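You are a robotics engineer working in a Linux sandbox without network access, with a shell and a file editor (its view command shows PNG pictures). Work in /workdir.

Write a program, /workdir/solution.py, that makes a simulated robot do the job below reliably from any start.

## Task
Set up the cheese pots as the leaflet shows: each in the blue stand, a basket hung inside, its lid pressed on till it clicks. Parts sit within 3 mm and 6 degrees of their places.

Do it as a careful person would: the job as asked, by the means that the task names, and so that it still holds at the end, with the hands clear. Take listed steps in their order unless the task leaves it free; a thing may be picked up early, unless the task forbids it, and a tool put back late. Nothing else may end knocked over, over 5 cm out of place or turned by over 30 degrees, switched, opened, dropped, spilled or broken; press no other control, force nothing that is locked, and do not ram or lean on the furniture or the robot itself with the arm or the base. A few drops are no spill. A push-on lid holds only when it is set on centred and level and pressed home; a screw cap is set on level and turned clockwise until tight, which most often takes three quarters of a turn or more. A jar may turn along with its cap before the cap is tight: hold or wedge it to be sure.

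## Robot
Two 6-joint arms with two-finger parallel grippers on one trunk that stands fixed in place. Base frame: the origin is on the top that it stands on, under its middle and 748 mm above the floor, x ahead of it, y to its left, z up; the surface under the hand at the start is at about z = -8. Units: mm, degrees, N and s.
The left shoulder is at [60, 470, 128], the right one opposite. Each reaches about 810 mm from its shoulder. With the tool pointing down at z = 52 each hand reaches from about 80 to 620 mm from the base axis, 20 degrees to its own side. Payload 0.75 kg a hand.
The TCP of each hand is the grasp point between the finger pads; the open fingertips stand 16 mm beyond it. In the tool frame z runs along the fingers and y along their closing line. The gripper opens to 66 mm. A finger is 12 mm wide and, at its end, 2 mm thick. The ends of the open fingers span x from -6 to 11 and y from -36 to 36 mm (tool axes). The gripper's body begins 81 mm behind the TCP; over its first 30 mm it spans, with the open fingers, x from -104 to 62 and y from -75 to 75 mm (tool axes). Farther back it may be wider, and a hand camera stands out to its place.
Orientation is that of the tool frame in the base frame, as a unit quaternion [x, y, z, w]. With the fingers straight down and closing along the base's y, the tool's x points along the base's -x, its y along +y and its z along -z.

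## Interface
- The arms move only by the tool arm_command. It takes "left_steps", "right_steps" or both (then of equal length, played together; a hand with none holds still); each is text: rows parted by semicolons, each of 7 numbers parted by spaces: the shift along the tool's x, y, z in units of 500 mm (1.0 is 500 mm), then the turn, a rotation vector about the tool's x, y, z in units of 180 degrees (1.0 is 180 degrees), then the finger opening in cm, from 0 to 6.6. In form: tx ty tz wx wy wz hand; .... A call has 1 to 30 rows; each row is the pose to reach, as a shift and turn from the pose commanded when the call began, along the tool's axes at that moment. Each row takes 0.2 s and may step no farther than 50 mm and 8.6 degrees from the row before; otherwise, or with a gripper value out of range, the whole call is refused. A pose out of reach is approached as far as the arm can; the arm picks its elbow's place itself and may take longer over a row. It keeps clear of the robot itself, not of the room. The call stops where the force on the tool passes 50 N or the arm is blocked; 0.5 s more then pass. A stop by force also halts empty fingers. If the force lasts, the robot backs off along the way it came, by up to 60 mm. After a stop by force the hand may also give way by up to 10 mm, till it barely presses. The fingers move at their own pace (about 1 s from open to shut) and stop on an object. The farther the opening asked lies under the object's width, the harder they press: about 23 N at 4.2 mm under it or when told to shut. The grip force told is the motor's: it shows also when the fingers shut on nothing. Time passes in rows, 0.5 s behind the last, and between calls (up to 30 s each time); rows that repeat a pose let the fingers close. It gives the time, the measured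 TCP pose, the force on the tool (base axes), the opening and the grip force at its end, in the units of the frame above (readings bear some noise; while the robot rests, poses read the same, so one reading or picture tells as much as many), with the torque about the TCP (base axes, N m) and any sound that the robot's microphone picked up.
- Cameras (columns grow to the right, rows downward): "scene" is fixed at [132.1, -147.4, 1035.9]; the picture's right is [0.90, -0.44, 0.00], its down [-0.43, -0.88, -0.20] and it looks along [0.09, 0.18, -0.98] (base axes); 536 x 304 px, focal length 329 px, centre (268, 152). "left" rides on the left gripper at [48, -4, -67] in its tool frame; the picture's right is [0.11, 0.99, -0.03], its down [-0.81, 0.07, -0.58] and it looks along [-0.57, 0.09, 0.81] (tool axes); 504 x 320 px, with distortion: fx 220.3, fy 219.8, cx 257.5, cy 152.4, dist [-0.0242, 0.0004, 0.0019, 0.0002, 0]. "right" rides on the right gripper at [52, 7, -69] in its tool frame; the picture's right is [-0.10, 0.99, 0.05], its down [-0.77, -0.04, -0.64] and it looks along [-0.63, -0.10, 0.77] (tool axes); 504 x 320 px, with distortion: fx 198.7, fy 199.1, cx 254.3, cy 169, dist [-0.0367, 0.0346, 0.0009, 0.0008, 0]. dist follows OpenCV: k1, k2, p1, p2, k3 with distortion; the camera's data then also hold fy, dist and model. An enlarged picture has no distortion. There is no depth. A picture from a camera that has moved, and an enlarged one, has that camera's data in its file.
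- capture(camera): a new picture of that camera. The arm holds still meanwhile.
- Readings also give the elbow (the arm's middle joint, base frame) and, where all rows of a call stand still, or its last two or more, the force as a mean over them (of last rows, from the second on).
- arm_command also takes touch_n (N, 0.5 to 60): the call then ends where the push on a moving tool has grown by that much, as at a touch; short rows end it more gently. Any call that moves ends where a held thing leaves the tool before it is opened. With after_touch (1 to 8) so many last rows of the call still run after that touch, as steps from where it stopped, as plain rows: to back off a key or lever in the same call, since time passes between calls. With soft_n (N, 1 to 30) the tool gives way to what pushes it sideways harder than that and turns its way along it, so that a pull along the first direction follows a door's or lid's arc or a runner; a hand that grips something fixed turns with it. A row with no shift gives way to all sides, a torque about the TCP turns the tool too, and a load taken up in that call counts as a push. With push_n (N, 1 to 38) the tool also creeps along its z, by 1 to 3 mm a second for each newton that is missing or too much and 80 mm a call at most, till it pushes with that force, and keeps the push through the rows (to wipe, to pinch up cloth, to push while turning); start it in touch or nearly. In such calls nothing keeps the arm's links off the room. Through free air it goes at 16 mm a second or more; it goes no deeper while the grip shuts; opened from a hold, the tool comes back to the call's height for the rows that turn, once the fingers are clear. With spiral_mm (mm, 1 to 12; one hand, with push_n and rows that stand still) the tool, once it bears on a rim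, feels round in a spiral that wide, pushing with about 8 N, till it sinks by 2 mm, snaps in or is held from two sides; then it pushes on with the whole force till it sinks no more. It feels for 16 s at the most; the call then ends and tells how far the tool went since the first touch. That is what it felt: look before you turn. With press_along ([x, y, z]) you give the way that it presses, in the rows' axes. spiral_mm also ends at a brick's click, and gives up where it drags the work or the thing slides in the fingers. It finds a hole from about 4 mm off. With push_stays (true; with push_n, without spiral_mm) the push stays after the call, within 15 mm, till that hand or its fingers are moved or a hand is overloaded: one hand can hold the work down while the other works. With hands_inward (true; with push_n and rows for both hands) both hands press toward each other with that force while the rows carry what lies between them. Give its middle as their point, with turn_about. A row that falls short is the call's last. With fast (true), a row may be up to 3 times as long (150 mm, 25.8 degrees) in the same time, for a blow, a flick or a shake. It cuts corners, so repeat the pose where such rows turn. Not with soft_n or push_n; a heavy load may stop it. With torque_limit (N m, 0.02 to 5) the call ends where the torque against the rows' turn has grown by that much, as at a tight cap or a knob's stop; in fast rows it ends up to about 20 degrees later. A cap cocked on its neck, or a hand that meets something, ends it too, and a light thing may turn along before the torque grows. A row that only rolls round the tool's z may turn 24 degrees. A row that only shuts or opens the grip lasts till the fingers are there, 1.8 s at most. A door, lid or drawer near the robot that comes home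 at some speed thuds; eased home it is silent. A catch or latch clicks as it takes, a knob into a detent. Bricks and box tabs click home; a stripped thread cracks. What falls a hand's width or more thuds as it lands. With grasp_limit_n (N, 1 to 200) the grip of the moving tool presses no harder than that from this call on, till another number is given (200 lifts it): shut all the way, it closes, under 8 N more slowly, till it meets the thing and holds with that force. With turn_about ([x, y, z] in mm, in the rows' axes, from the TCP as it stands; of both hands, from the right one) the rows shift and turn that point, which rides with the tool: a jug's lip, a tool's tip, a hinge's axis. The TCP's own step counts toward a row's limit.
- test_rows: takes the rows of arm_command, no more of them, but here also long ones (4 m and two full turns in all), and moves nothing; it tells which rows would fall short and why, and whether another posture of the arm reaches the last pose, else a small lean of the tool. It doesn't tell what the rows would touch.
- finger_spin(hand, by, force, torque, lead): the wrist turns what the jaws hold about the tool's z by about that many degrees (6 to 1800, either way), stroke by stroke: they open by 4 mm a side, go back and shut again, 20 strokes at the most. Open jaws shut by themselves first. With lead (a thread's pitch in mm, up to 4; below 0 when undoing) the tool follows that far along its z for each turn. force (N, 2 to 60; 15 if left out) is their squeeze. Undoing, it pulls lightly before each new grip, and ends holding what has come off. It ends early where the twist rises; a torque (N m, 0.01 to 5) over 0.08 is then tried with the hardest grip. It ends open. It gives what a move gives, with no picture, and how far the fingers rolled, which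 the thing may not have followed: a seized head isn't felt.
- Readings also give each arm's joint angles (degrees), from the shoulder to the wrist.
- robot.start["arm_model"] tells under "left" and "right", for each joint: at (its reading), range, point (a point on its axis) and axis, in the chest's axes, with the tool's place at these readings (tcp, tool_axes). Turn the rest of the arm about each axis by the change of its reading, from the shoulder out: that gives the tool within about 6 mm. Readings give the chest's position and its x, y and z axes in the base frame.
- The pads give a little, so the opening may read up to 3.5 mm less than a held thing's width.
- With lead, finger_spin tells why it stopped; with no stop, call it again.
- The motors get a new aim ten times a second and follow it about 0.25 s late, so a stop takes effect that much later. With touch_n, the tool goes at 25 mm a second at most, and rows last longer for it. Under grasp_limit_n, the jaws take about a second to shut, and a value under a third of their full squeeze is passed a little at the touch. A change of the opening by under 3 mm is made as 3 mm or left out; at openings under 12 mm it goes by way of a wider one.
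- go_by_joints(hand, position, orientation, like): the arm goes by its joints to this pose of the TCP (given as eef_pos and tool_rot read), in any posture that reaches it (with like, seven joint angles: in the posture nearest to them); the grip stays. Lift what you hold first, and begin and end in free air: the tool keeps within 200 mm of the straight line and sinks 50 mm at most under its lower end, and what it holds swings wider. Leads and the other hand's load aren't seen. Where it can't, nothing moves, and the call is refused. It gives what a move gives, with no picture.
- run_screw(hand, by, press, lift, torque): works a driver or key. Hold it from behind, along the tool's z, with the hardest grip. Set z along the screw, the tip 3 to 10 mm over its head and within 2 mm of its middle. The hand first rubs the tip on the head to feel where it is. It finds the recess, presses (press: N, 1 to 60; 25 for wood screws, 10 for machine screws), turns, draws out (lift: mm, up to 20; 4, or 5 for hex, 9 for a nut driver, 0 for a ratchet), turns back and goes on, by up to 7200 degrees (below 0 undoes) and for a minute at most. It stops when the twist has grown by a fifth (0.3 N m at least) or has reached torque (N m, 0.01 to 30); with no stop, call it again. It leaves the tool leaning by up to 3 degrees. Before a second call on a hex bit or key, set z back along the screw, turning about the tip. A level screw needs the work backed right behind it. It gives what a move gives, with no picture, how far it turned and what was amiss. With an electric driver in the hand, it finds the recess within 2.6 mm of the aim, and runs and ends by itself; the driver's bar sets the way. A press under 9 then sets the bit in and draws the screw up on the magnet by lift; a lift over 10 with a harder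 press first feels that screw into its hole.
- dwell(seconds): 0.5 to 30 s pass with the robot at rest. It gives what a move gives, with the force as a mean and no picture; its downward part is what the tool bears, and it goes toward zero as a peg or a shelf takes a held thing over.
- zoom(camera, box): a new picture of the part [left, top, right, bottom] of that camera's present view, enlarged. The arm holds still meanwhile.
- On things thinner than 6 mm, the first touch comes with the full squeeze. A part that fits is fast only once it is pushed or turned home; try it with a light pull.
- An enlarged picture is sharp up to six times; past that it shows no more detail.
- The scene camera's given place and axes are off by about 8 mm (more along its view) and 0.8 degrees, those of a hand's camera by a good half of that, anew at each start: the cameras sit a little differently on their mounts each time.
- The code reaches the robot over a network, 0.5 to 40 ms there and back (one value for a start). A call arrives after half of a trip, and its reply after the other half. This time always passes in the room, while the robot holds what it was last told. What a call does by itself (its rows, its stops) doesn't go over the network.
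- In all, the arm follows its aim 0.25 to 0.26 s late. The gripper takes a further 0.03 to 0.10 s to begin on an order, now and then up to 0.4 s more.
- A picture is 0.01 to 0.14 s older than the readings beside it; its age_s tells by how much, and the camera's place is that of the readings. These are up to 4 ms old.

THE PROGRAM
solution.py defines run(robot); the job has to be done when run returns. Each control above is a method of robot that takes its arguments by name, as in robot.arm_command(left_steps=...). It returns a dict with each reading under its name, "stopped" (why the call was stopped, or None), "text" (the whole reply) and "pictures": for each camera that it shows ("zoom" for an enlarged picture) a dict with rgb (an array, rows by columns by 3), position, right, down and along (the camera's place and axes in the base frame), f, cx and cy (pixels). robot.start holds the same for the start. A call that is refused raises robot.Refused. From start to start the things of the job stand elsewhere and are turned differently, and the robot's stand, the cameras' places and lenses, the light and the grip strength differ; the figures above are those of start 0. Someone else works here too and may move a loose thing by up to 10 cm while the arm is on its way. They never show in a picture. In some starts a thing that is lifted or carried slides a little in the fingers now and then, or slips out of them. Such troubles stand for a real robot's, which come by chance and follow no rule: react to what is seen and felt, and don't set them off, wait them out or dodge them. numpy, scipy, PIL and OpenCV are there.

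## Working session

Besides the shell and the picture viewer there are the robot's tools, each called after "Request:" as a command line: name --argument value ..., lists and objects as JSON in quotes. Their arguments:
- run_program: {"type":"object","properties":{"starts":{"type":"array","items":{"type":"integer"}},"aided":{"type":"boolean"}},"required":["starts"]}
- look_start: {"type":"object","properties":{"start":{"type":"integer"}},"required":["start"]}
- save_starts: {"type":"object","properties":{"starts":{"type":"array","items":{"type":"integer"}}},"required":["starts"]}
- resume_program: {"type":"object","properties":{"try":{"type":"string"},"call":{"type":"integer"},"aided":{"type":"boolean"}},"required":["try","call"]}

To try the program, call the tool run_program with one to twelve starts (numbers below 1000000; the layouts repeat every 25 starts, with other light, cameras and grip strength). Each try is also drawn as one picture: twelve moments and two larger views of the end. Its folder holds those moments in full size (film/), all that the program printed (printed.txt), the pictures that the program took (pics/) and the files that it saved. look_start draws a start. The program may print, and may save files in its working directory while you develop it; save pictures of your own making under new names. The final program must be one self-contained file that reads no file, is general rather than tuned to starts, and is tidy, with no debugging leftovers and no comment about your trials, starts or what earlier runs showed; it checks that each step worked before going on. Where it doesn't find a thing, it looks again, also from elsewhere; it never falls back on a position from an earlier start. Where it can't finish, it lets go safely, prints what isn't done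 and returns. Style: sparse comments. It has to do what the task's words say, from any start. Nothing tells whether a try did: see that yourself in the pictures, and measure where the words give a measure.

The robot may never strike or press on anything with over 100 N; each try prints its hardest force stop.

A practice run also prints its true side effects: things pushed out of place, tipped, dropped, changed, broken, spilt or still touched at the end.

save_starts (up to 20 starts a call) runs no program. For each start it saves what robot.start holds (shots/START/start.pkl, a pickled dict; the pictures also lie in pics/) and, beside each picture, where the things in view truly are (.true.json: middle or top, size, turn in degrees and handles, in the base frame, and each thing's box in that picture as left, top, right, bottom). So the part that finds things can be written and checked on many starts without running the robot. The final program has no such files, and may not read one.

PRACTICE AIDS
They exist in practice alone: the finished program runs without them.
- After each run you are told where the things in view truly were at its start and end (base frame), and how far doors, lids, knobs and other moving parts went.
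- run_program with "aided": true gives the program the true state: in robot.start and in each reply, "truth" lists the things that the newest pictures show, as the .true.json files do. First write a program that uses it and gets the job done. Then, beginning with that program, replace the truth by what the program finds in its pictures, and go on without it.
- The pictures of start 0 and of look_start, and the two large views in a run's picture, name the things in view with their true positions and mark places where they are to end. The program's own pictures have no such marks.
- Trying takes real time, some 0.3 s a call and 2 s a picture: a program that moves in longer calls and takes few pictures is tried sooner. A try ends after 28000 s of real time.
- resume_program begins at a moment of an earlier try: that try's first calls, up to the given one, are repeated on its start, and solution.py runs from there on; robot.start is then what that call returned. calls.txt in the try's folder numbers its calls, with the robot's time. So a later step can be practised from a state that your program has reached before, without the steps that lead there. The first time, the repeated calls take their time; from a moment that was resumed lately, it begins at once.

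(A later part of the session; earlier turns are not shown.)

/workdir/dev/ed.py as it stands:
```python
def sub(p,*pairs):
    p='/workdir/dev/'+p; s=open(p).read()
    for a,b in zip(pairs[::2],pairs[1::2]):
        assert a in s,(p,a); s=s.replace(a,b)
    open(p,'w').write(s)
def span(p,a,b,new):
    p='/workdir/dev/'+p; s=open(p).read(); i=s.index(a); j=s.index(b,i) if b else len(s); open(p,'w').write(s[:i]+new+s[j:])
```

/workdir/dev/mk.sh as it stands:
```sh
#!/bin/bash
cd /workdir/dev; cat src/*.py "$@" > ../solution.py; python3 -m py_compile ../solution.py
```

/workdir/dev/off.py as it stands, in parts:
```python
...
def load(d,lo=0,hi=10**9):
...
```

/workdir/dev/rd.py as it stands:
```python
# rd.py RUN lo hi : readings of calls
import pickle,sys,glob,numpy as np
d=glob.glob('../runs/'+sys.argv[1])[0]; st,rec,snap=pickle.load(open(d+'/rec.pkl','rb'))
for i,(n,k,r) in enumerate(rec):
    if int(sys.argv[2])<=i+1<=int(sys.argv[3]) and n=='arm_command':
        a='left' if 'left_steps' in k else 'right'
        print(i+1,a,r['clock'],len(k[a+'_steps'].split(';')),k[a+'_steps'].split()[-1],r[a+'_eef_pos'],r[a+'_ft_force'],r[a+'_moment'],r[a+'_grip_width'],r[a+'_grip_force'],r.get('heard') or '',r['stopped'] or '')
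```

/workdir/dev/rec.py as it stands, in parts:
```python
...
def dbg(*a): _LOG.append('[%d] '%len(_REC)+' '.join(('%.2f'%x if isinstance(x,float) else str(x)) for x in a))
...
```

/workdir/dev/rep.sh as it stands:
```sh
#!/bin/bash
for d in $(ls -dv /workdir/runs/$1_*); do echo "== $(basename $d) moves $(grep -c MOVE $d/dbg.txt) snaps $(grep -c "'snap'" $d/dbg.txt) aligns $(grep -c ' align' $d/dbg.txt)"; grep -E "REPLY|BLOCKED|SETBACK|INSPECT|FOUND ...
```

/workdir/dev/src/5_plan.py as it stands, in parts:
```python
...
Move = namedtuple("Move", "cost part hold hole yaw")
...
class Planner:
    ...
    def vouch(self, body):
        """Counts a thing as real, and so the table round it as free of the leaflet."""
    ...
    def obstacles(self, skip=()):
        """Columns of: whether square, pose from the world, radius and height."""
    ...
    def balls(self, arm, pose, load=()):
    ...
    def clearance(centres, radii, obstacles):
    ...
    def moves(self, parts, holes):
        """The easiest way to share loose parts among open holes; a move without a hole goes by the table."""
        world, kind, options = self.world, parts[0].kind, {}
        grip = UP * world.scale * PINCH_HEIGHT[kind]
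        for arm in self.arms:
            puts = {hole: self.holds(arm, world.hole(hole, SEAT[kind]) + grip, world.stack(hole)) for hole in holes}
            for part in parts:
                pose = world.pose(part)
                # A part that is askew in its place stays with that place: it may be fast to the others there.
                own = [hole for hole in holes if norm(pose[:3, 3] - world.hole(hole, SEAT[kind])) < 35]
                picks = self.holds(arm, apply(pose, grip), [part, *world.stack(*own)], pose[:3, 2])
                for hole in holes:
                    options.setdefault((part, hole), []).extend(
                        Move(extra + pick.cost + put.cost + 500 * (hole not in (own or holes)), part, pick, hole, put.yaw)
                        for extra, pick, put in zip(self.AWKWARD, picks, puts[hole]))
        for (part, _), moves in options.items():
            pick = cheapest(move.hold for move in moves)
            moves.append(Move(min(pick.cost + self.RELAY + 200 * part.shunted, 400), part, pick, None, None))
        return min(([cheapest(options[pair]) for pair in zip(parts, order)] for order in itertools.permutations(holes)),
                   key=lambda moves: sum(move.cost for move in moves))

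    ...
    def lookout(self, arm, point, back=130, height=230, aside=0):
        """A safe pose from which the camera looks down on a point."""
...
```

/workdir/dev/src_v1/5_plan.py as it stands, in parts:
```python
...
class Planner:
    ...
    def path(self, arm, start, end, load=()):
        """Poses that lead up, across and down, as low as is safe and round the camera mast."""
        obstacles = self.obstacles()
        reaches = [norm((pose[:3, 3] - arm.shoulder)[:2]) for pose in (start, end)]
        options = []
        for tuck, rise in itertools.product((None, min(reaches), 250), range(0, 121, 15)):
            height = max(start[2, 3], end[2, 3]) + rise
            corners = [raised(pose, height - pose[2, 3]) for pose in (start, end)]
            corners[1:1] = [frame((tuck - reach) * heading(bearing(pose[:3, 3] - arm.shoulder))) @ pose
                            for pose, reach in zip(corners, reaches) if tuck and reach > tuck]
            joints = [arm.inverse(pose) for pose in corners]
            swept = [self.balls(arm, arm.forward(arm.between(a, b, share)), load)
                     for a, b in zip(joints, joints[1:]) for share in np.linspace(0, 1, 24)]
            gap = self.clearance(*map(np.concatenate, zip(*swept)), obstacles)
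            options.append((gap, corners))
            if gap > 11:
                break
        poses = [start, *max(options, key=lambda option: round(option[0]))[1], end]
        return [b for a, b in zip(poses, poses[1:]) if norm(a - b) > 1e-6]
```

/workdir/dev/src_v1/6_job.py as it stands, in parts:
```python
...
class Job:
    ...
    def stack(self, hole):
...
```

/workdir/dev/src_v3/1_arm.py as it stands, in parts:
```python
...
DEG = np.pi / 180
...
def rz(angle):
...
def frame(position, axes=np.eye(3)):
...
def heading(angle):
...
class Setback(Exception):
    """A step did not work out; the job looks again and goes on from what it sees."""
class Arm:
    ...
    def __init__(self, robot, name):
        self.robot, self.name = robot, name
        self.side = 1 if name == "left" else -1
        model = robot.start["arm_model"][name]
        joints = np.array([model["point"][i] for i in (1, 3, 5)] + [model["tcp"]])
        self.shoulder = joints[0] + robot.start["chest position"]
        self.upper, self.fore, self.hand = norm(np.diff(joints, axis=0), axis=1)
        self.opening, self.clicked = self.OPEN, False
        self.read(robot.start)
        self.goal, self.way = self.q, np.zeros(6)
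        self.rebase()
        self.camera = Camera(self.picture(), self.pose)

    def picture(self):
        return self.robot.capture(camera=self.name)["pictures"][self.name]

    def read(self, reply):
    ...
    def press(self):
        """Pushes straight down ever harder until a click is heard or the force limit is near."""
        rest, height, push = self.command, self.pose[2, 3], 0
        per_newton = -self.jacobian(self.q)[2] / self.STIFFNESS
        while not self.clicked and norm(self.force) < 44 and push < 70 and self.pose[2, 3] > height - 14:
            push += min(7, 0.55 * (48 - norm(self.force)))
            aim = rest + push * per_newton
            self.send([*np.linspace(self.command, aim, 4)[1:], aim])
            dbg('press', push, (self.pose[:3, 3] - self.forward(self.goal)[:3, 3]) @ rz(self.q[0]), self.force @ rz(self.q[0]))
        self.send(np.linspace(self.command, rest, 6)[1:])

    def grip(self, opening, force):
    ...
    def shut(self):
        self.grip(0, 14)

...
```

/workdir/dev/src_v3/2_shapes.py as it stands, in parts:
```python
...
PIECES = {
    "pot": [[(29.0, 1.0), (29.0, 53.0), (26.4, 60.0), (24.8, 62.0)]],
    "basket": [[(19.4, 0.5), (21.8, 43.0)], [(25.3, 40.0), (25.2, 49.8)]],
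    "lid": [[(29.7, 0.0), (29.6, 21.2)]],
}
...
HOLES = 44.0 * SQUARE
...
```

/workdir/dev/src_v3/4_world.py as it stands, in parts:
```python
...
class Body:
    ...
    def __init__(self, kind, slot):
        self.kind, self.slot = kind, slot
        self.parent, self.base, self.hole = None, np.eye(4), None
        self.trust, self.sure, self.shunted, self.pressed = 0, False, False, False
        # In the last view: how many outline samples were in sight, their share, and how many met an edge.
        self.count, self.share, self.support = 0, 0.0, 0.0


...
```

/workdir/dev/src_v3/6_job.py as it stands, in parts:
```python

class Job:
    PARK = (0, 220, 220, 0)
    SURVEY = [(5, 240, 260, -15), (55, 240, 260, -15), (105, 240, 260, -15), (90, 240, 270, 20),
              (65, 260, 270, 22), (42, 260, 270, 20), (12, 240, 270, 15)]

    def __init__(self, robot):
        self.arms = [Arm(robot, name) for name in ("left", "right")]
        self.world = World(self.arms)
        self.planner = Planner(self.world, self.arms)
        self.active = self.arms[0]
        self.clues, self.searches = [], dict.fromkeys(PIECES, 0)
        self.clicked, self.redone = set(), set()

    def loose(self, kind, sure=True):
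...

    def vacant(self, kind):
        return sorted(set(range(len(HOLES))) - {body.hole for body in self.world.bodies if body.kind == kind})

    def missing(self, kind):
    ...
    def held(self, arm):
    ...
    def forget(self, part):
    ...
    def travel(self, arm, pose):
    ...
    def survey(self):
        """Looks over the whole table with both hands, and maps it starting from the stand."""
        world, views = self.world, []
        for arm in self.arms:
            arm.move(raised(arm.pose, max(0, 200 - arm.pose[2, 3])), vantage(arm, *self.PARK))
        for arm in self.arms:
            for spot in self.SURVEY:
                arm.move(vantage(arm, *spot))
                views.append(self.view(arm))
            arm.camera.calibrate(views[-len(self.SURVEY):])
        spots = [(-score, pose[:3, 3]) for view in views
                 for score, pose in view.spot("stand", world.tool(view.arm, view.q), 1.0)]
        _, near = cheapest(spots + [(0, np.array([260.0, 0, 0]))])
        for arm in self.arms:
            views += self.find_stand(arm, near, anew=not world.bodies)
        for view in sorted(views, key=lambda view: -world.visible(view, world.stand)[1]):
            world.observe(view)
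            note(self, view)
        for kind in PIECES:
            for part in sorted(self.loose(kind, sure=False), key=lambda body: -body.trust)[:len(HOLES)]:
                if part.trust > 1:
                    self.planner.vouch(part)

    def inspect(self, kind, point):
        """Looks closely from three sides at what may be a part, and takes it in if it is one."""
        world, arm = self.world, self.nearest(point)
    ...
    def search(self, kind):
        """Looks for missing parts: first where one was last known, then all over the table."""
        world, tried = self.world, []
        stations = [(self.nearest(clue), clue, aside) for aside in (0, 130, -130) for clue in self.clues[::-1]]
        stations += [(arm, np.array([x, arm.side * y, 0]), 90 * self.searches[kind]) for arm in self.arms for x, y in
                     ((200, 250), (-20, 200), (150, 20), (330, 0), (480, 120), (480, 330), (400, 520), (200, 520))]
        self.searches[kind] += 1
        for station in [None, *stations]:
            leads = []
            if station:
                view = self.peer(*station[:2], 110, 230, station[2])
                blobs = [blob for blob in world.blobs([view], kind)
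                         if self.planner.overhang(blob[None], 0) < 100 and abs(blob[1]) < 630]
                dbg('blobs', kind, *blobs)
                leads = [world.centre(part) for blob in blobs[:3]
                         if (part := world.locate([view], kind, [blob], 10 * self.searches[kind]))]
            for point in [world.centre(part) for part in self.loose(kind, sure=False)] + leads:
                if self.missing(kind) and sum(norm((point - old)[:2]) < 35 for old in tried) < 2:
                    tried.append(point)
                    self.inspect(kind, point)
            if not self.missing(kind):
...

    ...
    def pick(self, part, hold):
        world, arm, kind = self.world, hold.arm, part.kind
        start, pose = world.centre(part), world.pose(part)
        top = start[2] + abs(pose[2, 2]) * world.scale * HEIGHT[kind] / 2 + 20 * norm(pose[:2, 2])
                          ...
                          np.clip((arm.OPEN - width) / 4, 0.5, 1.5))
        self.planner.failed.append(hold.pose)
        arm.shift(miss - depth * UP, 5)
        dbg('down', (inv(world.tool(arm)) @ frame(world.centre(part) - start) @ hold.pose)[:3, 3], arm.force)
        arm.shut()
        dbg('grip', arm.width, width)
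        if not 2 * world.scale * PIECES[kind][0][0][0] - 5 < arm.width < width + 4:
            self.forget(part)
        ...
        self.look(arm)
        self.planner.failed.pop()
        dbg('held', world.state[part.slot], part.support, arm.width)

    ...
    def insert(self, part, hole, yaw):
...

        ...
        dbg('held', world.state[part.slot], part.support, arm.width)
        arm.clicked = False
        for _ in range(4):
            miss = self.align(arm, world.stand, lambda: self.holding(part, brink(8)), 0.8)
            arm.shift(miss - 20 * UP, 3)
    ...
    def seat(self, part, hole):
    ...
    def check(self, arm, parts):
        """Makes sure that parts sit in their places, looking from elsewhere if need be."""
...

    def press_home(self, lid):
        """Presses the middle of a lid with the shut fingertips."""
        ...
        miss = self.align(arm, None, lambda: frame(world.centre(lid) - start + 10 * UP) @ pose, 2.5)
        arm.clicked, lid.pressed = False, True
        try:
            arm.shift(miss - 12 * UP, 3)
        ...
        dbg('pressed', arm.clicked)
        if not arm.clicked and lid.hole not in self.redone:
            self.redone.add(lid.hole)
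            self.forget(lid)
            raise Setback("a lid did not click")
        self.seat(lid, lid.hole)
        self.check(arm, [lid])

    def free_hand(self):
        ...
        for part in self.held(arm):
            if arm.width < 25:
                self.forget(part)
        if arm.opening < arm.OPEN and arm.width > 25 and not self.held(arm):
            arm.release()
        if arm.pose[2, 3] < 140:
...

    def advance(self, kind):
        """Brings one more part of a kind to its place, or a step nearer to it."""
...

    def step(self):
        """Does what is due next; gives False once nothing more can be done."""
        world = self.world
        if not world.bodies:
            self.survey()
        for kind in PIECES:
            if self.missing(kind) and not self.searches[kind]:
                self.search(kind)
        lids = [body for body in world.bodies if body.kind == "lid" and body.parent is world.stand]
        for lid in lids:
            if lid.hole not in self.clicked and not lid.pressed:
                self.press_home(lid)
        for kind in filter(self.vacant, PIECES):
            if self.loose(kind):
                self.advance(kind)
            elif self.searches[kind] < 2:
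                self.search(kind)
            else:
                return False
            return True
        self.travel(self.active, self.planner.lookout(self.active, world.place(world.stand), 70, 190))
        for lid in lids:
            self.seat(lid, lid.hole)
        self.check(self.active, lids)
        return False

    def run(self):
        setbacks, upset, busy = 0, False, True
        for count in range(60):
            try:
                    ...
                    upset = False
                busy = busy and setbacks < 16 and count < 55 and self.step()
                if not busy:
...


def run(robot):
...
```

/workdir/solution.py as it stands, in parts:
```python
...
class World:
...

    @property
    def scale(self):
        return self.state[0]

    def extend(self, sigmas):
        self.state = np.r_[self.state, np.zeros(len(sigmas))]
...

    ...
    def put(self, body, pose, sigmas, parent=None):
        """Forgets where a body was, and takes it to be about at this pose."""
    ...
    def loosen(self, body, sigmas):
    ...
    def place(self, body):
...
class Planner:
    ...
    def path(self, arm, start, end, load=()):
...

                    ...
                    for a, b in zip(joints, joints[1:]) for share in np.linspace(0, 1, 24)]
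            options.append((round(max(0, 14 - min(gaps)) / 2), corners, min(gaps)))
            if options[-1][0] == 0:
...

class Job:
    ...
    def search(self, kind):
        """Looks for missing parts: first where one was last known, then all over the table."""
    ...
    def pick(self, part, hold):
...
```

Request:
run_program --starts '[30]' --aided true

```text
start 30: the program ran to its end; ended at 1526 s after 736 calls; force stops 0; side effects: none; picture: runs/025_start30/film.png
truly, at the start (base frame, mm): blue stoneware stand middle [253.0, -88.0, 10.0], turned -94.0 degrees; brown cheese pot middle [178.0, 91.0, 28.0], turned -17.0 degrees; white draining basket middle [147.0, 175.0, 22.0], turned 180.0 degrees; brown cheese pot middle [325.0, -489.0, 28.0], turned -74.0 degrees; white draining basket middle [395.0, -330.0, 22.0], turned 134.0 degrees; brown cheese pot middle [252.0, -322.0, 28.0], turned 29.0 degrees; white draining basket middle [474.0, -258.0, 22.0], turned 158.0 degrees; brown cheese pot middle [372.0, 306.0, 28.0], turned -41.0 degrees; white draining basket middle [290.0, 78.0, 22.0], turned 26.0 degrees; green lid middle [267.0, 206.0, 7.0], turned 24.0 degrees; green lid middle [454.0, 156.0, 7.0], turned -121.0 degrees; green lid middle [421.0, 58.0, 7.0], turned -176.0 degrees; green lid middle [448.0, -101.0, 7.0], turned 39.0 degrees; cheese pot leaflet middle [636.0, -14.0, 119.0], turned -83.0 degrees
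truly, at the end (base frame, mm): blue stoneware stand middle [253.0, -88.0, 10.0], turned -94.0 degrees; brown cheese pot middle [203.0, -132.0, 39.0], turned -25.0 degrees; brown cheese pot middle [296.0, -139.0, 39.0], turned -52.0 degrees; brown cheese pot middle [303.0, -44.0, 39.0], turned 62.0 degrees; brown cheese pot middle [210.0, -37.0, 39.0], turned -87.0 degrees; green lid middle [203.0, -132.0, 75.0], turned 0.0 degrees; green lid middle [303.0, -44.0, 75.0], turned -146.0 degrees; green lid middle [210.0, -37.0, 75.0], turned 167.0 degrees; green lid middle [296.0, -139.0, 75.0], turned 26.0 degrees; white whey tray middle [563.0, 431.0, 6.0], turned -83.0 degrees; draining rack middle [637.0, -513.0, 5.0], turned -90.0 degrees
Setback: stopped in row 7 (right hand): the held thing left the tool; the commanded pose is now the measured one
Setback: test drop
Setback: stopped in row 8 (right hand): the held thing left the tool; the commanded pose is now the measured one
Setback: the pot is not where it was
Setback: stopped in row 9 (right hand): the held thing left the tool; the commanded pose is now the measured one
Setback: stopped in row 10 (right hand): the held thing left the tool; the commanded pose is now the measured one
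Setback: the pot is not where it was
Setback: test drop
Setback: test drop
Setback: stopped in row 20 (right hand): the held thing left the tool; the commanded pose is now the measured one
Setback: the basket is not where it was
Setback: test drop
Done: all pots are set up.
```

```bash
cd /workdir/dev; ./mk.sh hooks.py rec.py; awk '/DROP lid/{p=1} p' ../runs/025_start30/dbg.txt | grep -v -E " look |blobs|path gap|locate" | tr -s ' ' | cut -c1-150 | head -40
```

```text
[534] DROP lid [ 342.78 -131.3 111.36] 39.30
[534] SETBACK test drop
[540] INSPECT lid [ 499.69 -191.93 5.22]
[546] FOUND lid [ 498.73 -192.64 13.25] [ 0.02 0.01 -1. ] true ([502.0, -181.0, 8.0], 178)
[546] SHUNT lid [ 498.73 -192.64 13.25] [np.float64(43.792525241649805)] ('right', array([ 50.24, 63.05, 51.32, -49.17, 88.44, -60.11]), array([ 0.42,
[550] align 0 [-0.1 0.47 0.52] read [-0.3 -0.31 0.45]
[551] down [-1.84 -0.27 1.25] [-1.4 -0.9 3.6]
[552] grip 61.60 62.45
[554] held [-0.22 0.05 0.81 0.29 0.28 0. ] 0.95 61.60
[554] SETDOWN [ 75.65 -130.18 31.12] [0.4 0.92 0. ] [ 98.09 7.71 133.17 -73.1 19.47 97.32]
[559] align 0 [ 0.11 -0.5 1.35] read [ 0.42 -0.17 1.29]
[560] lowest -0.69 [-0.1 0. 1.8]
[563] SHUNT lid [ 80.11 -119.84 31.12] [np.float64(8.19516177065289)] ('right', array([ 80.62, 49.96, 69.05, 10.25, 104.89, 12.72]), array([-0.28, -0.
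[567] align 0 [-1.06 1.07 -2.03] read [-1.43 -0.54 -2.15]
[569] align 1 [-0.94 0.26 -0.19] read [-0.54 -0.79 -0.16]
[570] down [-1.39 -0.15 1.17] [0.5 1.1 1. ]
[571] grip 61.60 62.44
[573] held [-1.61 -0.13 1.79 0.07 -3.95 0. ] 0.93 61.60
[573] SETDOWN [139.78 88.14 5.4 ] [0.02 0.17 0.98] [81.93 40.6 84.4 -0.63 19.31 0.48]
[578] align 0 [ 1.29 -0.34 1.48] read [0.54 1.24 1.49]
[579] lowest -0.92 [-1. -0.9 2.6]
[582] MOVE lid 1.30 [139.78 88.14 0. ] 1 right 8.00 0.00
[586] align 0 [-0.39 0.34 -0.69] read [-0.38 -0.33 -0.68]
[587] down [0.31 0.87 1.34] [-1. -0.9 1.6]
[588] grip 62.00 62.44
[590] held [ 0.03 -0.12 -0.52 0.01 -0.2 0. ] 1.00 62.00
[593] held [ 0.18 -0.09 -0.49 0.04 -0.81 0. ] 0.89 62.00
[595] align 0 [-1.52 1.18 0.3 ] read [-1.86 -0.7 0.37]
[597] align 1 [ 0.14 -0.69 -0.54] read [ 0.65 -0.29 -0.55]
[598] entry [ 0.89 -0.33 -10.69] [0.1 0.7 3.1]
[599] in [ 2.58 -0.11 2.12] [-1.9 -1. 7.1]
[603] placed lid [0.12 0.09 1.42 0.31 0.33 0. ] 1.00
[608] align 0 [-0.59 0.07 -0.88] read [-0.36 -0.47 -0.87]
[610] press 7 [ 0.27 -0.3 -0.12] [ 2.35 0.31 12.9 ]
[611] press 14 [ 0.02 -0.26 -0.32] [ 1.07 0.39 19.4 ]
[612] press 21 [-0.05 -0.26 -0.6 ] [ 3.53 -0.33 27.7 ]
[613] REPLY {'heard': 'snap'}
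[613] press 28 [-0.25 -0.39 -1.49] [ 4.18 -0.73 34.3 ]
[617] pressed True
[618] placed lid [-0.36 -0.63 0.15 0.55 0.08 0. ] 1.00
```

```bash
cd /workdir/dev; grep -v -E " look |blobs|locate|REPLY \{'stop" ../runs/025_start30/dbg.txt | grep -B5 -A0 "SETBACK stopped" | tr -s ' ' | cut -c1-120; for c in $(grep "SETBACK stopped" ../runs/025_start30/dbg.txt | tr -d '[]' | cut -d' ' -f1); do python3 rd.py 025_start30 $((c-3)) $c | cut -c1-130; echo; done
```

```text
[59] MOVE pot 0.00 [ 247.64 -323.71 0. ] 1 right 0.00 0.00
[59] path gap 32.62 1
[63] align 0 [-0.64 -0.4 1.07] read [-0.24 -0.67 1.05]
[64] down [ 0.35 -0.06 0.98] [-0.6 0.8 1.8]
[65] grip 60.10 60.57
[66] SETBACK stopped in row 7 (right hand): the held thing left the tool; the commanded pose is now the measured one
--
[112] SHUNT pot [ 400.01 -196.79 32.34] [np.float64(15.028817407407299)] ('right', array([38.85, 47.43, 62.27, -0. , 86.
[112] path gap 90.48 1
[116] align 0 [-0.61 0.06 -2.83] read [-0.51 -0.25 -2.96]
[117] down [-0.06 0.39 1.91] [0.4 0.8 1.7]
[118] grip 60.80 60.62
[119] SETBACK stopped in row 8 (right hand): the held thing left the tool; the commanded pose is now the measured one
--
[164] align 0 [-1.53 -0.56 0.54] read [-0.37 -1.51 0.53]
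[165] down [ 0.24 -0.42 -0.02] [-0.9 0.9 2.2]
[166] grip 60.80 60.64
[168] held [ 0.59 -0.11 -0.12 -0.1 -0.22 0. ] 0.97 60.80
[168] path gap 25.00 1
[169] SETBACK stopped in row 9 (right hand): the held thing left the tool; the commanded pose is now the measured one
--
[231] down [ 0.73 -0.83 -0. ] [1.5 0. 1.8]
[232] grip 60.10 60.68
[234] held [ 0.03 -0.3 0.46 2.54 0.54 0. ] 0.92 60.10
[234] SETDOWN [ 80. -90. -1.05] [0. 0. 1.] [ 97.49 11.81 124.41 -60.01 22.7 81.77]
[234] path gap 25.70 7
[235] SETBACK stopped in row 10 (right hand): the held thing left the tool; the commanded pose is now the measured one
--
[420] align 0 [ 0.92 -0.53 -0.42] read [ 0.99 -0.01 -0.47]
[421] down [ 1.17 -0.33 1.25] [0.5 0.8 2.5]
[422] grip 51.90 52.76
[424] held [-0.34 -0.1 0.39 0.13 -0.59 0. ] 0.87 51.90
[424] path gap 24.01 1
[425] SETBACK stopped in row 20 (right hand): the held thing left the tool; the commanded pose is now the measured one
64 right 121.6 10 6.600000 [252.6, -318.0, 50.9] [-0.6, 0.8, 1.8] [-0.09, 0.01, -0.01] 65.9 0.0  
65 right 123.3 3 0.000000 [252.4, -318.2, 50.4] [-0.7, 1.1, 3.8] [-0.15, -0.02, -0.04] 60.1 12.7  
66 right 125.7 8 0.000000 [251.1, -318.4, 79.9] [1.2, 1.2, -0.4] [-0.01, 0.06, 0.02] 37.1 0.0  stopped in row 7 (right hand): the 

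117 right 246.3 10 6.600000 [412.8, -180.0, 35.8] [0.4, 0.8, 1.7] [-0.07, 0.01, -0.02] 65.5 0.1  
118 right 247.8 3 0.000000 [412.7, -180.0, 35.3] [-0.1, 0.8, 2.1] [0.0, -0.06, -0.02] 60.8 12.2  
119 right 250.5 8 0.000000 [412.3, -180.5, 62.5] [1.4, 0.6, -2.0] [-0.05, 0.07, -0.05] 45.2 0.1  stopped in row 8 (right hand): th

166 right 353.2 3 0.000000 [248.1, -321.0, 49.7] [-0.3, 1.1, 3.3] [-0.15, -0.03, -0.04] 60.8 12.8  
167 right 355.1 7 0.000000 [247.0, -321.0, 78.6] [-0.9, 0.1, -4.4] [0.06, -0.02, -0.05] 60.8 12.9  
169 right 358.5 22 0.000000 [267.7, -286.2, 102.5] [1.1, 0.5, 0.5] [-0.06, 0.0, -0.03] 30.8 0.0  stopped in row 9 (right hand): th

232 right 491.5 3 0.000000 [315.4, -395.5, 26.1] [1.0, -0.3, 1.6] [-0.1, -0.06, -0.04] 60.1 12.4  
233 right 493.6 8 0.000000 [315.2, -395.8, 53.4] [-0.8, 0.8, -4.7] [-0.05, -0.13, 0.01] 60.1 12.3  
235 right 496.9 30 0.000000 [317.1, -395.7, 157.4] [-0.6, -0.1, 0.4] [0.03, -0.04, -0.03] 40.2 0.1  stopped in row 10 (right hand)

422 right 884.1 3 0.000000 [474.9, -255.2, 51.5] [0.4, 0.4, 2.0] [-0.01, 0.02, -0.04] 51.9 11.7  
423 right 886.2 8 0.000000 [474.3, -255.1, 78.7] [0.3, -0.5, -2.7] [-0.03, -0.04, -0.03] 51.9 11.9  
425 right 891.6 30 0.000000 [367.7, -172.3, 147.3] [-1.8, -2.1, -0.6] [0.04, -0.06, 0.01] 28.1 0.0  stopped in row 20 (right hand)
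```

```bash
cd /workdir/dev; python3 - <<'E'
import pickle,glob,numpy as np,collections
T=collections.OrderedDict()
for d in sorted(glob.glob('../runs/01[2-4]_*')+glob.glob('../runs/02*_*')):
    st,rec,_=pickle.load(open(d+'/rec.pkl','rb'))
    g=[r[a+'_grip_force'] for n,k,r in rec if n=='arm_command' for a in('left','right') if 40<r[a+'_grip_width']<65 and r[a+'_grip_force']>7]
    s=sum('left the tool' in str(r['stopped']) for n,k,r in rec); n=open(d+'/dbg.txt').read().count('] grip ')
    T.setdefault(d[8:11],[]).append('%s:%d/%d@%.0f'%(d.split('start')[1],s,n,np.median(g)))
for k,v in T.items(): print(k,*v)
E
```

```text
012 0:0/12@23
013 1:0/12@29 2:0/12@31 3:0/12@32 4:0/12@33 5:1/1@20 6:0/0@nan
014 10:0/12@32 11:0/12@21 12:1/1@25 14:0/12@14 6:0/12@19 7:0/12@14 8:1/2@19 9:0/12@19
020 5:0/12@12 8:0/12@12
021 12:0/12@12 13:0/12@12 15:0/12@12 16:0/9@14 17:0/12@12 18:0/12@12 19:0/12@12 20:0/12@12 21:0/12@13 22:0/13@12 23:0/12@12 24:0/12@13
022 1:1/34@14 2:2/31@12 3:0/26@12 4:2/26@12
023 0:0/12@13 10:0/12@12 11:1/13@12 16:0/12@14 20:0/12@12 6:0/12@12 7:0/12@12 9:0/12@12
024 30:1/15@12 31:0/25@14 32:1/23@12 33:0/25@12
025 30:5/25@12
numpy/_core/fromnumeric.py:3860: RuntimeWarning: Mean of empty slice.
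  return _methods._mean(a, axis=axis, dtype=dtype,
numpy/_core/_methods.py:144: RuntimeWarning: invalid value encountered in scalar divide
  ret = ret.dtype.type(ret / rcount)
```

```bash
cd /workdir/dev; python3 - <<'E'
from ed import *
sub('src/1_arm.py','self.opening, self.clicked = self.OPEN, False','self.opening, self.squeeze, self.clicked = self.OPEN, 14, False','self.grip(0, 14)','self.grip(0, self.squeeze)')
sub('src/6_job.py','''            if arm.width < 25:
                self.forget(part)
''','''            if arm.width < 25:
                self.forget(part)
                arm.squeeze = min(arm.squeeze + 4, 22)
''','''        self.planner.failed.append(hold.pose)
''','''        others = planner.obstacles([part, world.stand, *world.stack(*range(len(HOLES)))])
        if planner.clearance(*planner.balls(arm, hold.pose), others) < -4:
            raise Setback(f"something has come to stand beside the {kind}")
        planner.failed.append(hold.pose)
''','self.planner.failed.pop()','planner.failed.pop()','''        world, arm, kind = self.world, hold.arm, part.kind
''','''        world, planner, arm, kind = self.world, self.planner, hold.arm, part.kind
''','range(60)','range(100)','setbacks < 16 and count < 55','setbacks < 30 and count < 90')
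E
grep -n -A22 "def free_hand" src/6_job.py; grep -v -E " look |blobs|locate|REPLY \{'stop" ../runs/025_start30/dbg.txt | grep -A9 "SETBACK stopped" | tr -s ' ' | cut -c1-120 | head -44
```

```text
307:    def free_hand(self):
308-        """After a setback: sets down what is still held, and lifts the hand clear."""
309-        arm = self.active
310-        for part in self.held(arm):
311-            if arm.width < 25:
312-                self.forget(part)
313-                arm.squeeze = min(arm.squeeze + 4, 22)
314-        if arm.opening < arm.OPEN and arm.width > 25 and not self.held(arm):
315-            arm.release()
316-        if arm.pose[2, 3] < 140:
317-            arm.shift(UP * 35, 6)
318-        if self.world.bodies and not self.world.stand.sure:
319-            self.find_stand(arm, self.world.place(self.world.stand), anew=True)
320-        for part in self.held(arm):
321-            self.look(arm)
322-            self.set_down(part)
323-        if arm.opening < arm.OPEN:
324-            arm.release()
325-
326-    def advance(self, kind):
327-        """Brings one more part of a kind to its place, or a step nearer to it."""
328-        world, holes = self.world, self.vacant(kind)
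329-        parts = sorted(self.loose(kind), key=lambda part: -part.trust)[:len(holes)]
[66] SETBACK stopped in row 7 (right hand): the held thing left the tool; the commanded pose is now the measured one
[68] SETDOWN [ 80. -90. -1.04] [0. 0. 1.] [86.93 23.97 97.06 0.04 58.81 0.13]
[68] path gap 18.67 3
[73] align 0 [ 1.89 -0.68 0.12] read [0.79 2.07 0.06]
[74] lowest -1.45 [0. 0.9 2. ]
[77] MOVE pot 0.00 [ 319.41 -491.32 0. ] 1 right 0.00 0.00
[77] path gap 20.18 1
[81] align 0 [-0.72 -0.83 0.59] read [-0.86 -0.98 0.59]
[82] down [ 0.68 -0.57 1.07] [0.7 1.6 1.3]
[83] grip 60.10 60.58
--
[119] SETBACK stopped in row 8 (right hand): the held thing left the tool; the commanded pose is now the measured one
[121] SETDOWN [ 78.21 -182.73 30.32] [0.06 1. 0. ] [86.46 25.63 98.28 0.23 69.51 0.26]
[121] path gap 16.33 3
[126] align 0 [-0.84 -1.6 -1.36] read [ 1.55 -0.92 -1.34]
[127] lowest -2.06 [0.1 0.1 1.3]
[130] SHUNT pot [ 80.26 -150.38 30.32] [np.float64(7.758649591441043)] ('right', array([86.32, 42.12, 79.7 , -0. , 95.68
[130] path gap 10.89 54
[132] SETBACK the pot is not where it was
[133] path gap 8.54 54
[135] INSPECT pot [ 396.72 -196.63 32.33]
--
[169] SETBACK stopped in row 9 (right hand): the held thing left the tool; the commanded pose is now the measured one
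[171] SETDOWN [ 80. -90. -1.05] [0. 0. 1.] [86.62 24.48 96.41 0.66 59.71 -0.68]
[171] path gap 13.25 1
[176] align 0 [-0.28 -2.74 -1.7 ] read [ 2.71 -0.39 -1.68]
[178] align 1 [ 0.23 0.02 -0.85] read [-0.1 0.31 -0.85]
[179] lowest -2.37 [0.5 0.9 2.5]
[182] MOVE pot 0.00 [116.74 74.29 0. ] 1 right 0.00 0.00
[182] path gap 15.59 28
[186] align 0 [0.44 1.04 0.51] read [-0.96 0.61 0.51]
[187] down [0.48 1.31 2.83] [0.7 1.4 1.8]
--
[235] SETBACK stopped in row 10 (right hand): the held thing left the tool; the commanded pose is now the measured one
[236] SETDOWN [ 80. -90. -1.05] [0. 0. 1.] [ 97.47 11.8 124.37 -59.71 22.72 81.46]
[236] path gap 14.64 1
[241] align 0 [-0.26 -1.58 0.74] read [ 1.3 -0.67 0.82]
[242] lowest -1.66 [-1.2 0.1 0.7]
[245] MOVE pot 0.00 [ 80. -90. 0.] 2 right 0.00 0.00
[245] path gap 19.23 1
[247] SETBACK the pot is not where it was
[248] path gap 19.51 1
[250] path gap 85.22 1
--
```

```bash
cd /workdir/dev; python3 - <<'E'
from ed import *
sub('src/1_arm.py','''    def picture(self):''','''    @property
    def empty(self):
        return self.width < 15

    def picture(self):''')
sub('src/6_job.py','''            if arm.width < 25:
''','''            arm.shut()
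            if arm.empty:
''','arm.opening < arm.OPEN and arm.width > 25 and not self.held(arm)','arm.opening < arm.OPEN and not arm.empty and not self.held(arm)',
'''        for part in self.held(arm):
            world.loosen(part, [1,''','''        for part in self.held(arm):
            if arm.empty:
                raise Setback(f"the {part.kind} slipped out")
            world.loosen(part, [1,''')
E
cat > x_stand.py <<'E'

# dev only: falsifies the map as if the stand had been moved, to practise finding it again
_pick=Job.pick
def _picking(self,part,hold):
    _pick(self,part,hold); self.k=getattr(self,'k',0)+1
    if self.k in(1,3,7,10):
        S=self.world.stand; dbg('DROP stand was',self.world.place(S)); S.base=S.base@frame(heading(self.k*2.)*(25+6*self.k),rz((self.k-5)*4*DEG))
Job.pick=_picking
E
./mk.sh hooks.py x_stand.py rec.py
```

```text
(no output)
```

Request:
run_program --starts '[35,37]' --aided true

```text
start 35: the program ran to its end; ended at 853 s after 446 calls; force stops 0; side effects: none; picture: runs/026_start35/film.png
truly, at the start (base frame, mm): blue stoneware stand middle [288.0, -155.0, 13.0], turned -92.0 degrees; brown cheese pot middle [349.0, 37.0, 31.0], turned -34.0 degrees; white draining basket middle [418.0, -336.0, 24.0], turned -130.0 degrees; brown cheese pot middle [209.0, -436.0, 31.0], turned -147.0 degrees; white draining basket middle [354.0, 173.0, 24.0], turned 167.0 degrees; brown cheese pot middle [257.0, 76.0, 31.0], turned -113.0 degrees; white draining basket middle [455.0, -212.0, 24.0], turned 151.0 degrees; brown cheese pot middle [463.0, -79.0, 31.0], turned 148.0 degrees; white draining basket middle [497.0, -364.0, 24.0], turned -85.0 degrees; green lid middle [441.0, 79.0, 10.0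], turned -89.0 degrees; green lid middle [517.0, 144.0, 10.0], turned -97.0 degrees; green lid middle [360.0, -451.0, 10.0], turned -171.0 degrees; green lid middle [344.0, -346.0, 10.0], turned 66.0 degrees; cheese pot leaflet middle [634.0, -117.0, 134.0], turned -91.0 degrees
truly, at the end (base frame, mm): blue stoneware stand middle [289.0, -154.0, 13.0], turned -92.0 degrees; brown cheese pot middle [333.0, -202.0, 41.0], turned -51.0 degrees; brown cheese pot middle [244.0, -105.0, 41.0], turned -100.0 degrees; brown cheese pot middle [241.0, -199.0, 41.0], turned -127.0 degrees; brown cheese pot middle [337.0, -110.0, 41.0], turned 159.0 degrees; green lid middle [337.0, -110.0, 77.0], turned -107.0 degrees; green lid middle [244.0, -105.0, 77.0], turned -133.0 degrees; green lid middle [333.0, -202.0, 77.0], turned -133.0 degrees; green lid middle [241.0, -199.0, 77.0], turned 97.0 degrees; white whey tray middle [590.0, 354.0, 8.0], turned -88.0 degrees; draining rack middle [606.0, -597.0, 9.0], turned -91.0 degrees
Setback: the stand is not where it was
Setback: the stand is not where it was
Setback: the stand is not where it was
Setback: the basket is not where it was
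Setback: the stand is not where it was
Done: all pots are set up.

start 37: the program ran to its end; ended at 781 s after 405 calls; force stops 0; side effects: none; picture: runs/026_start37/film.png
truly, at the start (base frame, mm): blue stoneware stand middle [325.0, -7.0, 5.0], turned -65.0 degrees; brown cheese pot middle [145.0, 27.0, 21.0], turned 162.0 degrees; white draining basket middle [115.0, -232.0, 15.0], turned 84.0 degrees; brown cheese pot middle [86.0, 174.0, 21.0], turned -13.0 degrees; white draining basket middle [506.0, -3.0, 15.0], turned 0.0 degrees; brown cheese pot middle [283.0, -332.0, 21.0], turned -152.0 degrees; white draining basket middle [222.0, -240.0, 15.0], turned 157.0 degrees; white draining basket middle [345.0, -310.0, 15.0], turned -121.0 degrees; green lid middle [411.0, 114.0, 2.0], turned -71.0 degrees; green lid middle [175.0, 143.0, 2.0], turned -47.0 degrees; green lid middle [451.0, -169.0, 2.0], turned 18.0 degrees; green lid middle [505.0, -294.0, 2.0], turned 87.0 degrees; cheese pot leaflet middle [638.0, 68.0, 118.0], turned -87.0 degrees
truly, at the end (base frame, mm): blue stoneware stand middle [325.0, -7.0, 5.0], turned -65.0 degrees; brown cheese pot middle [305.0, -62.0, 30.0], turned 139.0 degrees; white draining basket middle [304.0, -62.0, 45.0], turned 79.0 degrees; brown cheese pot middle [271.0, 12.0, 30.0], turned -36.0 degrees; brown cheese pot middle [380.0, -26.0, 30.0], turned -128.0 degrees; white draining basket middle [379.0, -26.0, 45.0], turned 162.0 degrees; brown cheese pot middle [345.0, 47.0, 30.0], turned -38.0 degrees; green lid middle [345.0, 47.0, 62.0], turned -120.0 degrees; green lid middle [271.0, 12.0, 62.0], turned -41.0 degrees; green lid middle [305.0, -62.0, 62.0],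 turned 40.0 degrees; green lid middle [380.0, -26.0, 62.0], turned 120.0 degrees; white whey tray middle [535.0, 458.0, 2.0], turned -86.0 degrees
Setback: the stand is not where it was
Setback: the stand is not where it was
Setback: the pot is not where it was
Setback: the stand is not where it was
Setback: the stand is not where it was
Done: all pots are set up.
```

```bash
cd /workdir/dev; ./mk.sh hooks.py rec.py; ./rep.sh 026 120 36
```

```text
== 026_start35 moves 17 snaps 4 aligns 42
[49] DROP stand was [ 292.17 -151.5 0. ]
[51] SETBACK the stand is not where it was
[58] SETDOWN [140. 30. -1.03] [0. 0. 1.] [80.77 36.62 78.74 0.44 49.47 -0.32]
[92] DROP stand was [ 293.59 -151.19 0. ]
[94] SETBACK the stand is not where it was
[101] SETDOWN [260. 30. -1.03] [0. 0. 1.] [68.07 46.62 60.27 0.37 64.98 0.07]
[176] DROP stand was [ 293.85 -150.05 0. ]
[178] SETBACK the stand is not where it was
[184] SETDOWN [200. 30. -0.52] [0. 0. 1.] [74.26 49.08 55.19 0.22 76.14 0.19]
[214] SETBACK the basket is not where it was
[215] INSPECT basket [ 448.14 -315.84 25.91]
[221] FOUND basket [ 488.13 -292.13 25.91] [0. 0. 1.] true ([483.0, -299.0, 24.0], 0)
[247] DROP stand was [ 294.06 -150.59 0. ]
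[250] SETBACK the stand is not where it was
[256] SETDOWN [200. 30. -0.52] [0. 0. 1.] [74.37 48.6 55.68 -0.05 76.04 0.09]
== 026_start37 moves 17 snaps 4 aligns 38
[49] DROP stand was [324.81 -7.15 0. ]
[51] SETBACK the stand is not where it was
[58] SETDOWN [140. 0. -0.93] [0. 0. 1.] [80.11 40.97 71.01 0.47 68.58 -0.64]
[92] DROP stand was [324.17 -8.02 0. ]
[95] SETBACK the stand is not where it was
[102] SETDOWN [140. 0. -0.93] [0. 0. 1.] [79.98 40.8 71.19 0.85 68.36 -1.4 ]
[136] SETBACK the pot is not where it was
[137] INSPECT pot [ 98.11 102.93 28.79]
[143] FOUND pot [ 98.23 103.55 28.79] [0. 0. 1.] true ([100.0, 105.0, 21.0], 0)
[193] DROP stand was [324.44 -7.09 0. ]
[196] SETBACK the stand is not where it was
[202] SETDOWN [140. 0. -0.46] [0. 0. 1.] [80.22 40.64 70.76 0.3 69.19 -0.48]
[257] DROP stand was [323.68 -7.36 0. ]
[260] SETBACK the stand is not where it was
[267] SETDOWN [140. 0. -0.46] [0. 0. 1.] [80.22 40.68 70.58 0.27 69.44 -0.19]
```

```bash
cd /workdir/dev; grep -c "_picking\|_dropping" ../solution.py; cat > an9.py <<'E'
import pickle,glob,sys,numpy as np
np.set_printoptions(precision=1,suppress=True,linewidth=200)
A={k:[] for k in('pot','basket','lid','bp','tilt')}
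for d in sorted(sum([glob.glob('../runs/'+p) for p in sys.argv[1:]],[])):
    st,rec,snap=pickle.load(open(d+'/rec.pkl','rb')); last={}; S=None
    s=[L['after']['scale'] for L in snap['looks'].values() if 'after' in L][-1]
    for n,k,r in rec:
        T=r.get('truth') or []
        for t in T:
            if 'stand' in t['name']: S=t
        if not S or not any('stand' in t['name'] for t in T): continue
        s=S['size'][0]/184; a=np.radians(S['yaw']); H=np.array([[x,y] for x in(-1,1) for y in(-1,1)])*44*s@np.array([[np.cos(a),np.sin(a)],[-np.sin(a),np.cos(a)]])+S['centre'][:2]
        for t in T:
            kind=t['name'].split()[-1]
            if kind in A:
                e=t['centre'][:2]-H; i=np.argmin(np.hypot(*e.T))
                if np.hypot(*e[i])<8: last[kind,i]=(e[i],t['tilt'],(t['centre'][2]-S['centre'][2])/s)
    for (kind,i),(e,tl,z) in last.items():
        A[kind].append(np.hypot(*e)); A['tilt'].append(tl)
        if kind=='basket' and ('pot',i) in last: A['bp'].append(np.hypot(*(e-last['pot',i][0])))
        if np.hypot(*e)>2.4 or tl>2: print(d[8:],kind,i,e,tl,round(z,1))
for k,v in A.items(): print(k,len(v),np.percentile(v,[10,50,90,99,100]))
E
python3 an9.py '02[013456]_*'
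```

```text
0
020_start5 basket 0 [2.3 1.2] 0 43.4
020_start8 basket 1 [ 2.3 -1.5] 0 43.3
021_start13 basket 3 [1.6 2. ] 0 43.1
021_start16 basket 3 [ 1.7 -2.2] 0 42.3
024_start30 basket 1 [ 2.2 -1.3] 0 43.4
pot 116 [0.4 0.8 1.4 1.8 2. ]
basket 116 [0.5 1.2 1.9 2.7 2.8]
lid 108 [0.4 0.8 1.4 1.8 2. ]
bp 116 [0.  1.  1.4 1.9 2.2]
tilt 340 [0. 0. 0. 0. 0.]
```

```bash
cd /workdir/dev; python3 - <<'E'
import pickle,glob,numpy as np,collections,re
C=collections.Counter(); sup=collections.defaultdict(list); P=[]; B=[]
for d in sorted(glob.glob('../runs/02[3-6]_*')):
    st,rec,snap=pickle.load(open(d+'/rec.pkl','rb'))
    for c,L in snap['looks'].items():
        for kind,Pp,s,share,trust,par in L.get('after',{}).get('bodies',[]):
            if par=='Body' and trust<=0: C[d[8:],kind]+=1
    for i,(n,k,r) in enumerate(rec):
        if r.get('heard')=='snap': a='left' if 'left_steps' in k else 'right'; P.append(round(np.linalg.norm(r[a+'_ft_force'])))
    for m in re.finditer(r'placed (\w+) \[(.*)\] (\S+)',open(d+'/dbg.txt').read()): v=np.array(m[2].split(),float); sup[m[1]].append((float(m[3]),np.linalg.norm(v[:3]),np.linalg.norm(v[3:])))
print(C); print(sorted(P))
for k,v in sup.items(): print(k,np.percentile(v,[0,2,50,98,100],axis=0).T.round(2).tolist())
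E
cat > strip.py <<'E'
# builds the final solution.py: src without the development lines
import glob,re
s=''.join(open(f).read() for f in sorted(glob.glob('/workdir/dev/src/*.py')))
s=re.sub(r'^ *(for part in parts: )?(dbg|snap|note)\(.*\n','',s,flags=re.M).replace(', corners, min(gaps)))',', corners))')
assert not re.search(r'dbg|truly|note\(|snap\(',s); compile(s,'s','exec'); open('/workdir/solution.py','w').write(s)
for i,l in enumerate(s.split('\n')):
    if len(l)>120: print(i+1,len(l),l)
print(s.count('\n'),'lines')
E
python3 strip.py; python3 -m pyflakes ../solution.py 2>&1 | head
```

```text
Counter()
[7, 7, 7, 8, 8, 9, 9, 10, 10, 11, 12, 14, 14, 16, 17, 18, 19, 19, 20, 20, 21, 21, 21, 22, 23, 23, 24, 25, 25, 25, 25, 25, 25, 26, 26, 26, 26, 27, 27, 27, 27, 28, 28, 29, 29, 29, 30, 30, 32, 33, 33, 35, 35, 36, 36, 39]
pot [[0.71, 0.86, 0.94, 0.98, 0.98], [0.26, 0.33, 0.68, 1.08, 1.13], [0.08, 0.2, 0.6, 0.98, 1.19]]
basket [[0.83, 0.84, 0.89, 0.96, 0.97], [0.14, 0.16, 0.67, 1.08, 1.12], [0.21, 0.23, 0.86, 1.71, 1.92]]
lid [[0.88, 0.94, 1.0, 1.0, 1.0], [0.12, 0.18, 0.8, 1.9, 2.37], [0.01, 0.04, 0.48, 1.09, 1.25]]
python3.13: No module named pyflakesTraceback (most recent call last):
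  File "/workdir/dev/strip.py", line 5, in <module>
    assert not re.search(r'dbg|truly|note\(|snap\(',s); compile(s,'s','exec'); open('/workdir/solution.py','w').write(s)
           ^^^^^^^^^^^^^^^^^^^^^^^^^^^^^^^^^^^^^^^^^^^
AssertionError
```

```bash
cd /workdir/dev; python3 - <<'E'
from ed import *
sub('strip.py','truly|','truly\\(|')
sub('src/1_arm.py','norm(self.force) < 44','norm(self.force) < 45.5','(48 - norm','(49 - norm')
sub('src/4_world.py','self.trust, self.sure, self.shunted, self.pressed = 0, False, False, False','self.trust, self.sure, self.shunted, self.presses = 0, False, False, 0')
sub('src/6_job.py','''        self.active = self.arms[0]
''','''        self.active, self.surveyed = self.arms[0], False
''','self.clicked, self.redone = set(), set()','self.clicked, self.redone, self.reviewed = set(), set(), set()',
'''    def vacant(self, kind):
        return sorted(set(range(len(HOLES))) - {body.hole for body in self.world.bodies if body.kind == kind})
''','''    def seated(self, *kinds):
        return [body for body in self.world.bodies if body.kind in kinds and body.parent is self.world.stand]

    def vacant(self, kind):
        return sorted(set(range(len(HOLES))) - {part.hole for part in self.seated(kind)})
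''','*world.stack(*range(len(HOLES)))','*self.seated(*PIECES)',
'''                    self.planner.vouch(part)

    def inspect''','''                    self.planner.vouch(part)
        self.surveyed = True

    def inspect''','''        arm.clicked, lid.pressed = False, True
''','''        arm.clicked = False
        lid.presses += 1
''','''        if not arm.clicked and lid.hole not in self.redone:
            self.redone.add(lid.hole)
            self.forget(lid)
            raise Setback("a lid did not click")
''','','''    def press_home(self''','''    def review(self, kind):
        """Looks over the stand to make sure that all parts of a kind still sit right."""
        self.travel(self.active, self.planner.lookout(self.active, self.world.place(self.world.stand), 70, 190))
        for part in self.seated(kind):
            self.seat(part, part.hole)
        self.check(self.active, self.seated(kind))
        self.reviewed.add(kind)

    def press_home(self''')
span('src/6_job.py','    def step(self)','    def run(self)','''    def step(self):
        """Does what is due next; gives False once nothing more can be done."""
        if not self.surveyed:
            self.survey()
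        for kind in PIECES:
            if self.missing(kind) and not self.searches[kind]:
                self.search(kind)
        for lid in self.seated("lid"):
            while lid.hole not in self.clicked and lid.presses < 2:
                self.press_home(lid)
            if lid.hole not in self.clicked | self.redone:
                self.redone.add(lid.hole)
                self.forget(lid)
                raise Setback("a lid did not click")
        for kind in PIECES:
            if self.vacant(kind) and self.loose(kind):
                self.advance(kind)
                return True
            if self.vacant(kind):
                self.search(kind)
                return self.searches[kind] < 3 or bool(self.loose(kind))
            if kind not in self.reviewed:
                self.review(kind)
        return False

''')
sub('src/6_job.py','''        stations += [(arm, np.array([x, arm.side * y, 0]), 90 * self.searches[kind]) for arm in self.arms for x, y in
                     ((200, 250), (-20, 200), (150, 20), (330, 0), (480, 120), (480, 330), (400, 520), (200, 520))]
''','''        stations += [(arm, np.array([x, arm.side * y, 0]), (0, 90, -90)[self.searches[kind] % 3])
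                     for arm in self.arms for x, y in self.ROUND]
''','''
    def __init__(self, robot):''','''    ROUND = [(200, 250), (-20, 200), (150, 20), (330, 0), (480, 120), (480, 330), (400, 520), (200, 520)]

    def __init__(self, robot):''','''class Job:
''','''class Job:
    """Works through the leaflet's steps: all pots, then all baskets, then all lids."""

''')
E
python3 strip.py
```

```text
1013 122                         Move(extra + pick.cost + put.cost + 500 * (hole not in (own or holes)), part, pick, hole, put.yaw)
1485 lines
```

```bash
cd /workdir/dev; python3 - <<'E'
from ed import *
sub('src/5_plan.py','''                    options.setdefault((part, hole), []).extend(
                        Move(extra + pick.cost + put.cost + 500 * (hole not in (own or holes)), part, pick, hole, put.yaw)
''','''                    foreign = 500 * (hole not in (own or holes))
                    options.setdefault((part, hole), []).extend(
                        Move(extra + pick.cost + put.cost + foreign, part, pick, hole, put.yaw)
''')
E
python3 strip.py; cp ../solution.py final_a.py
```

```text
1486 lines
```

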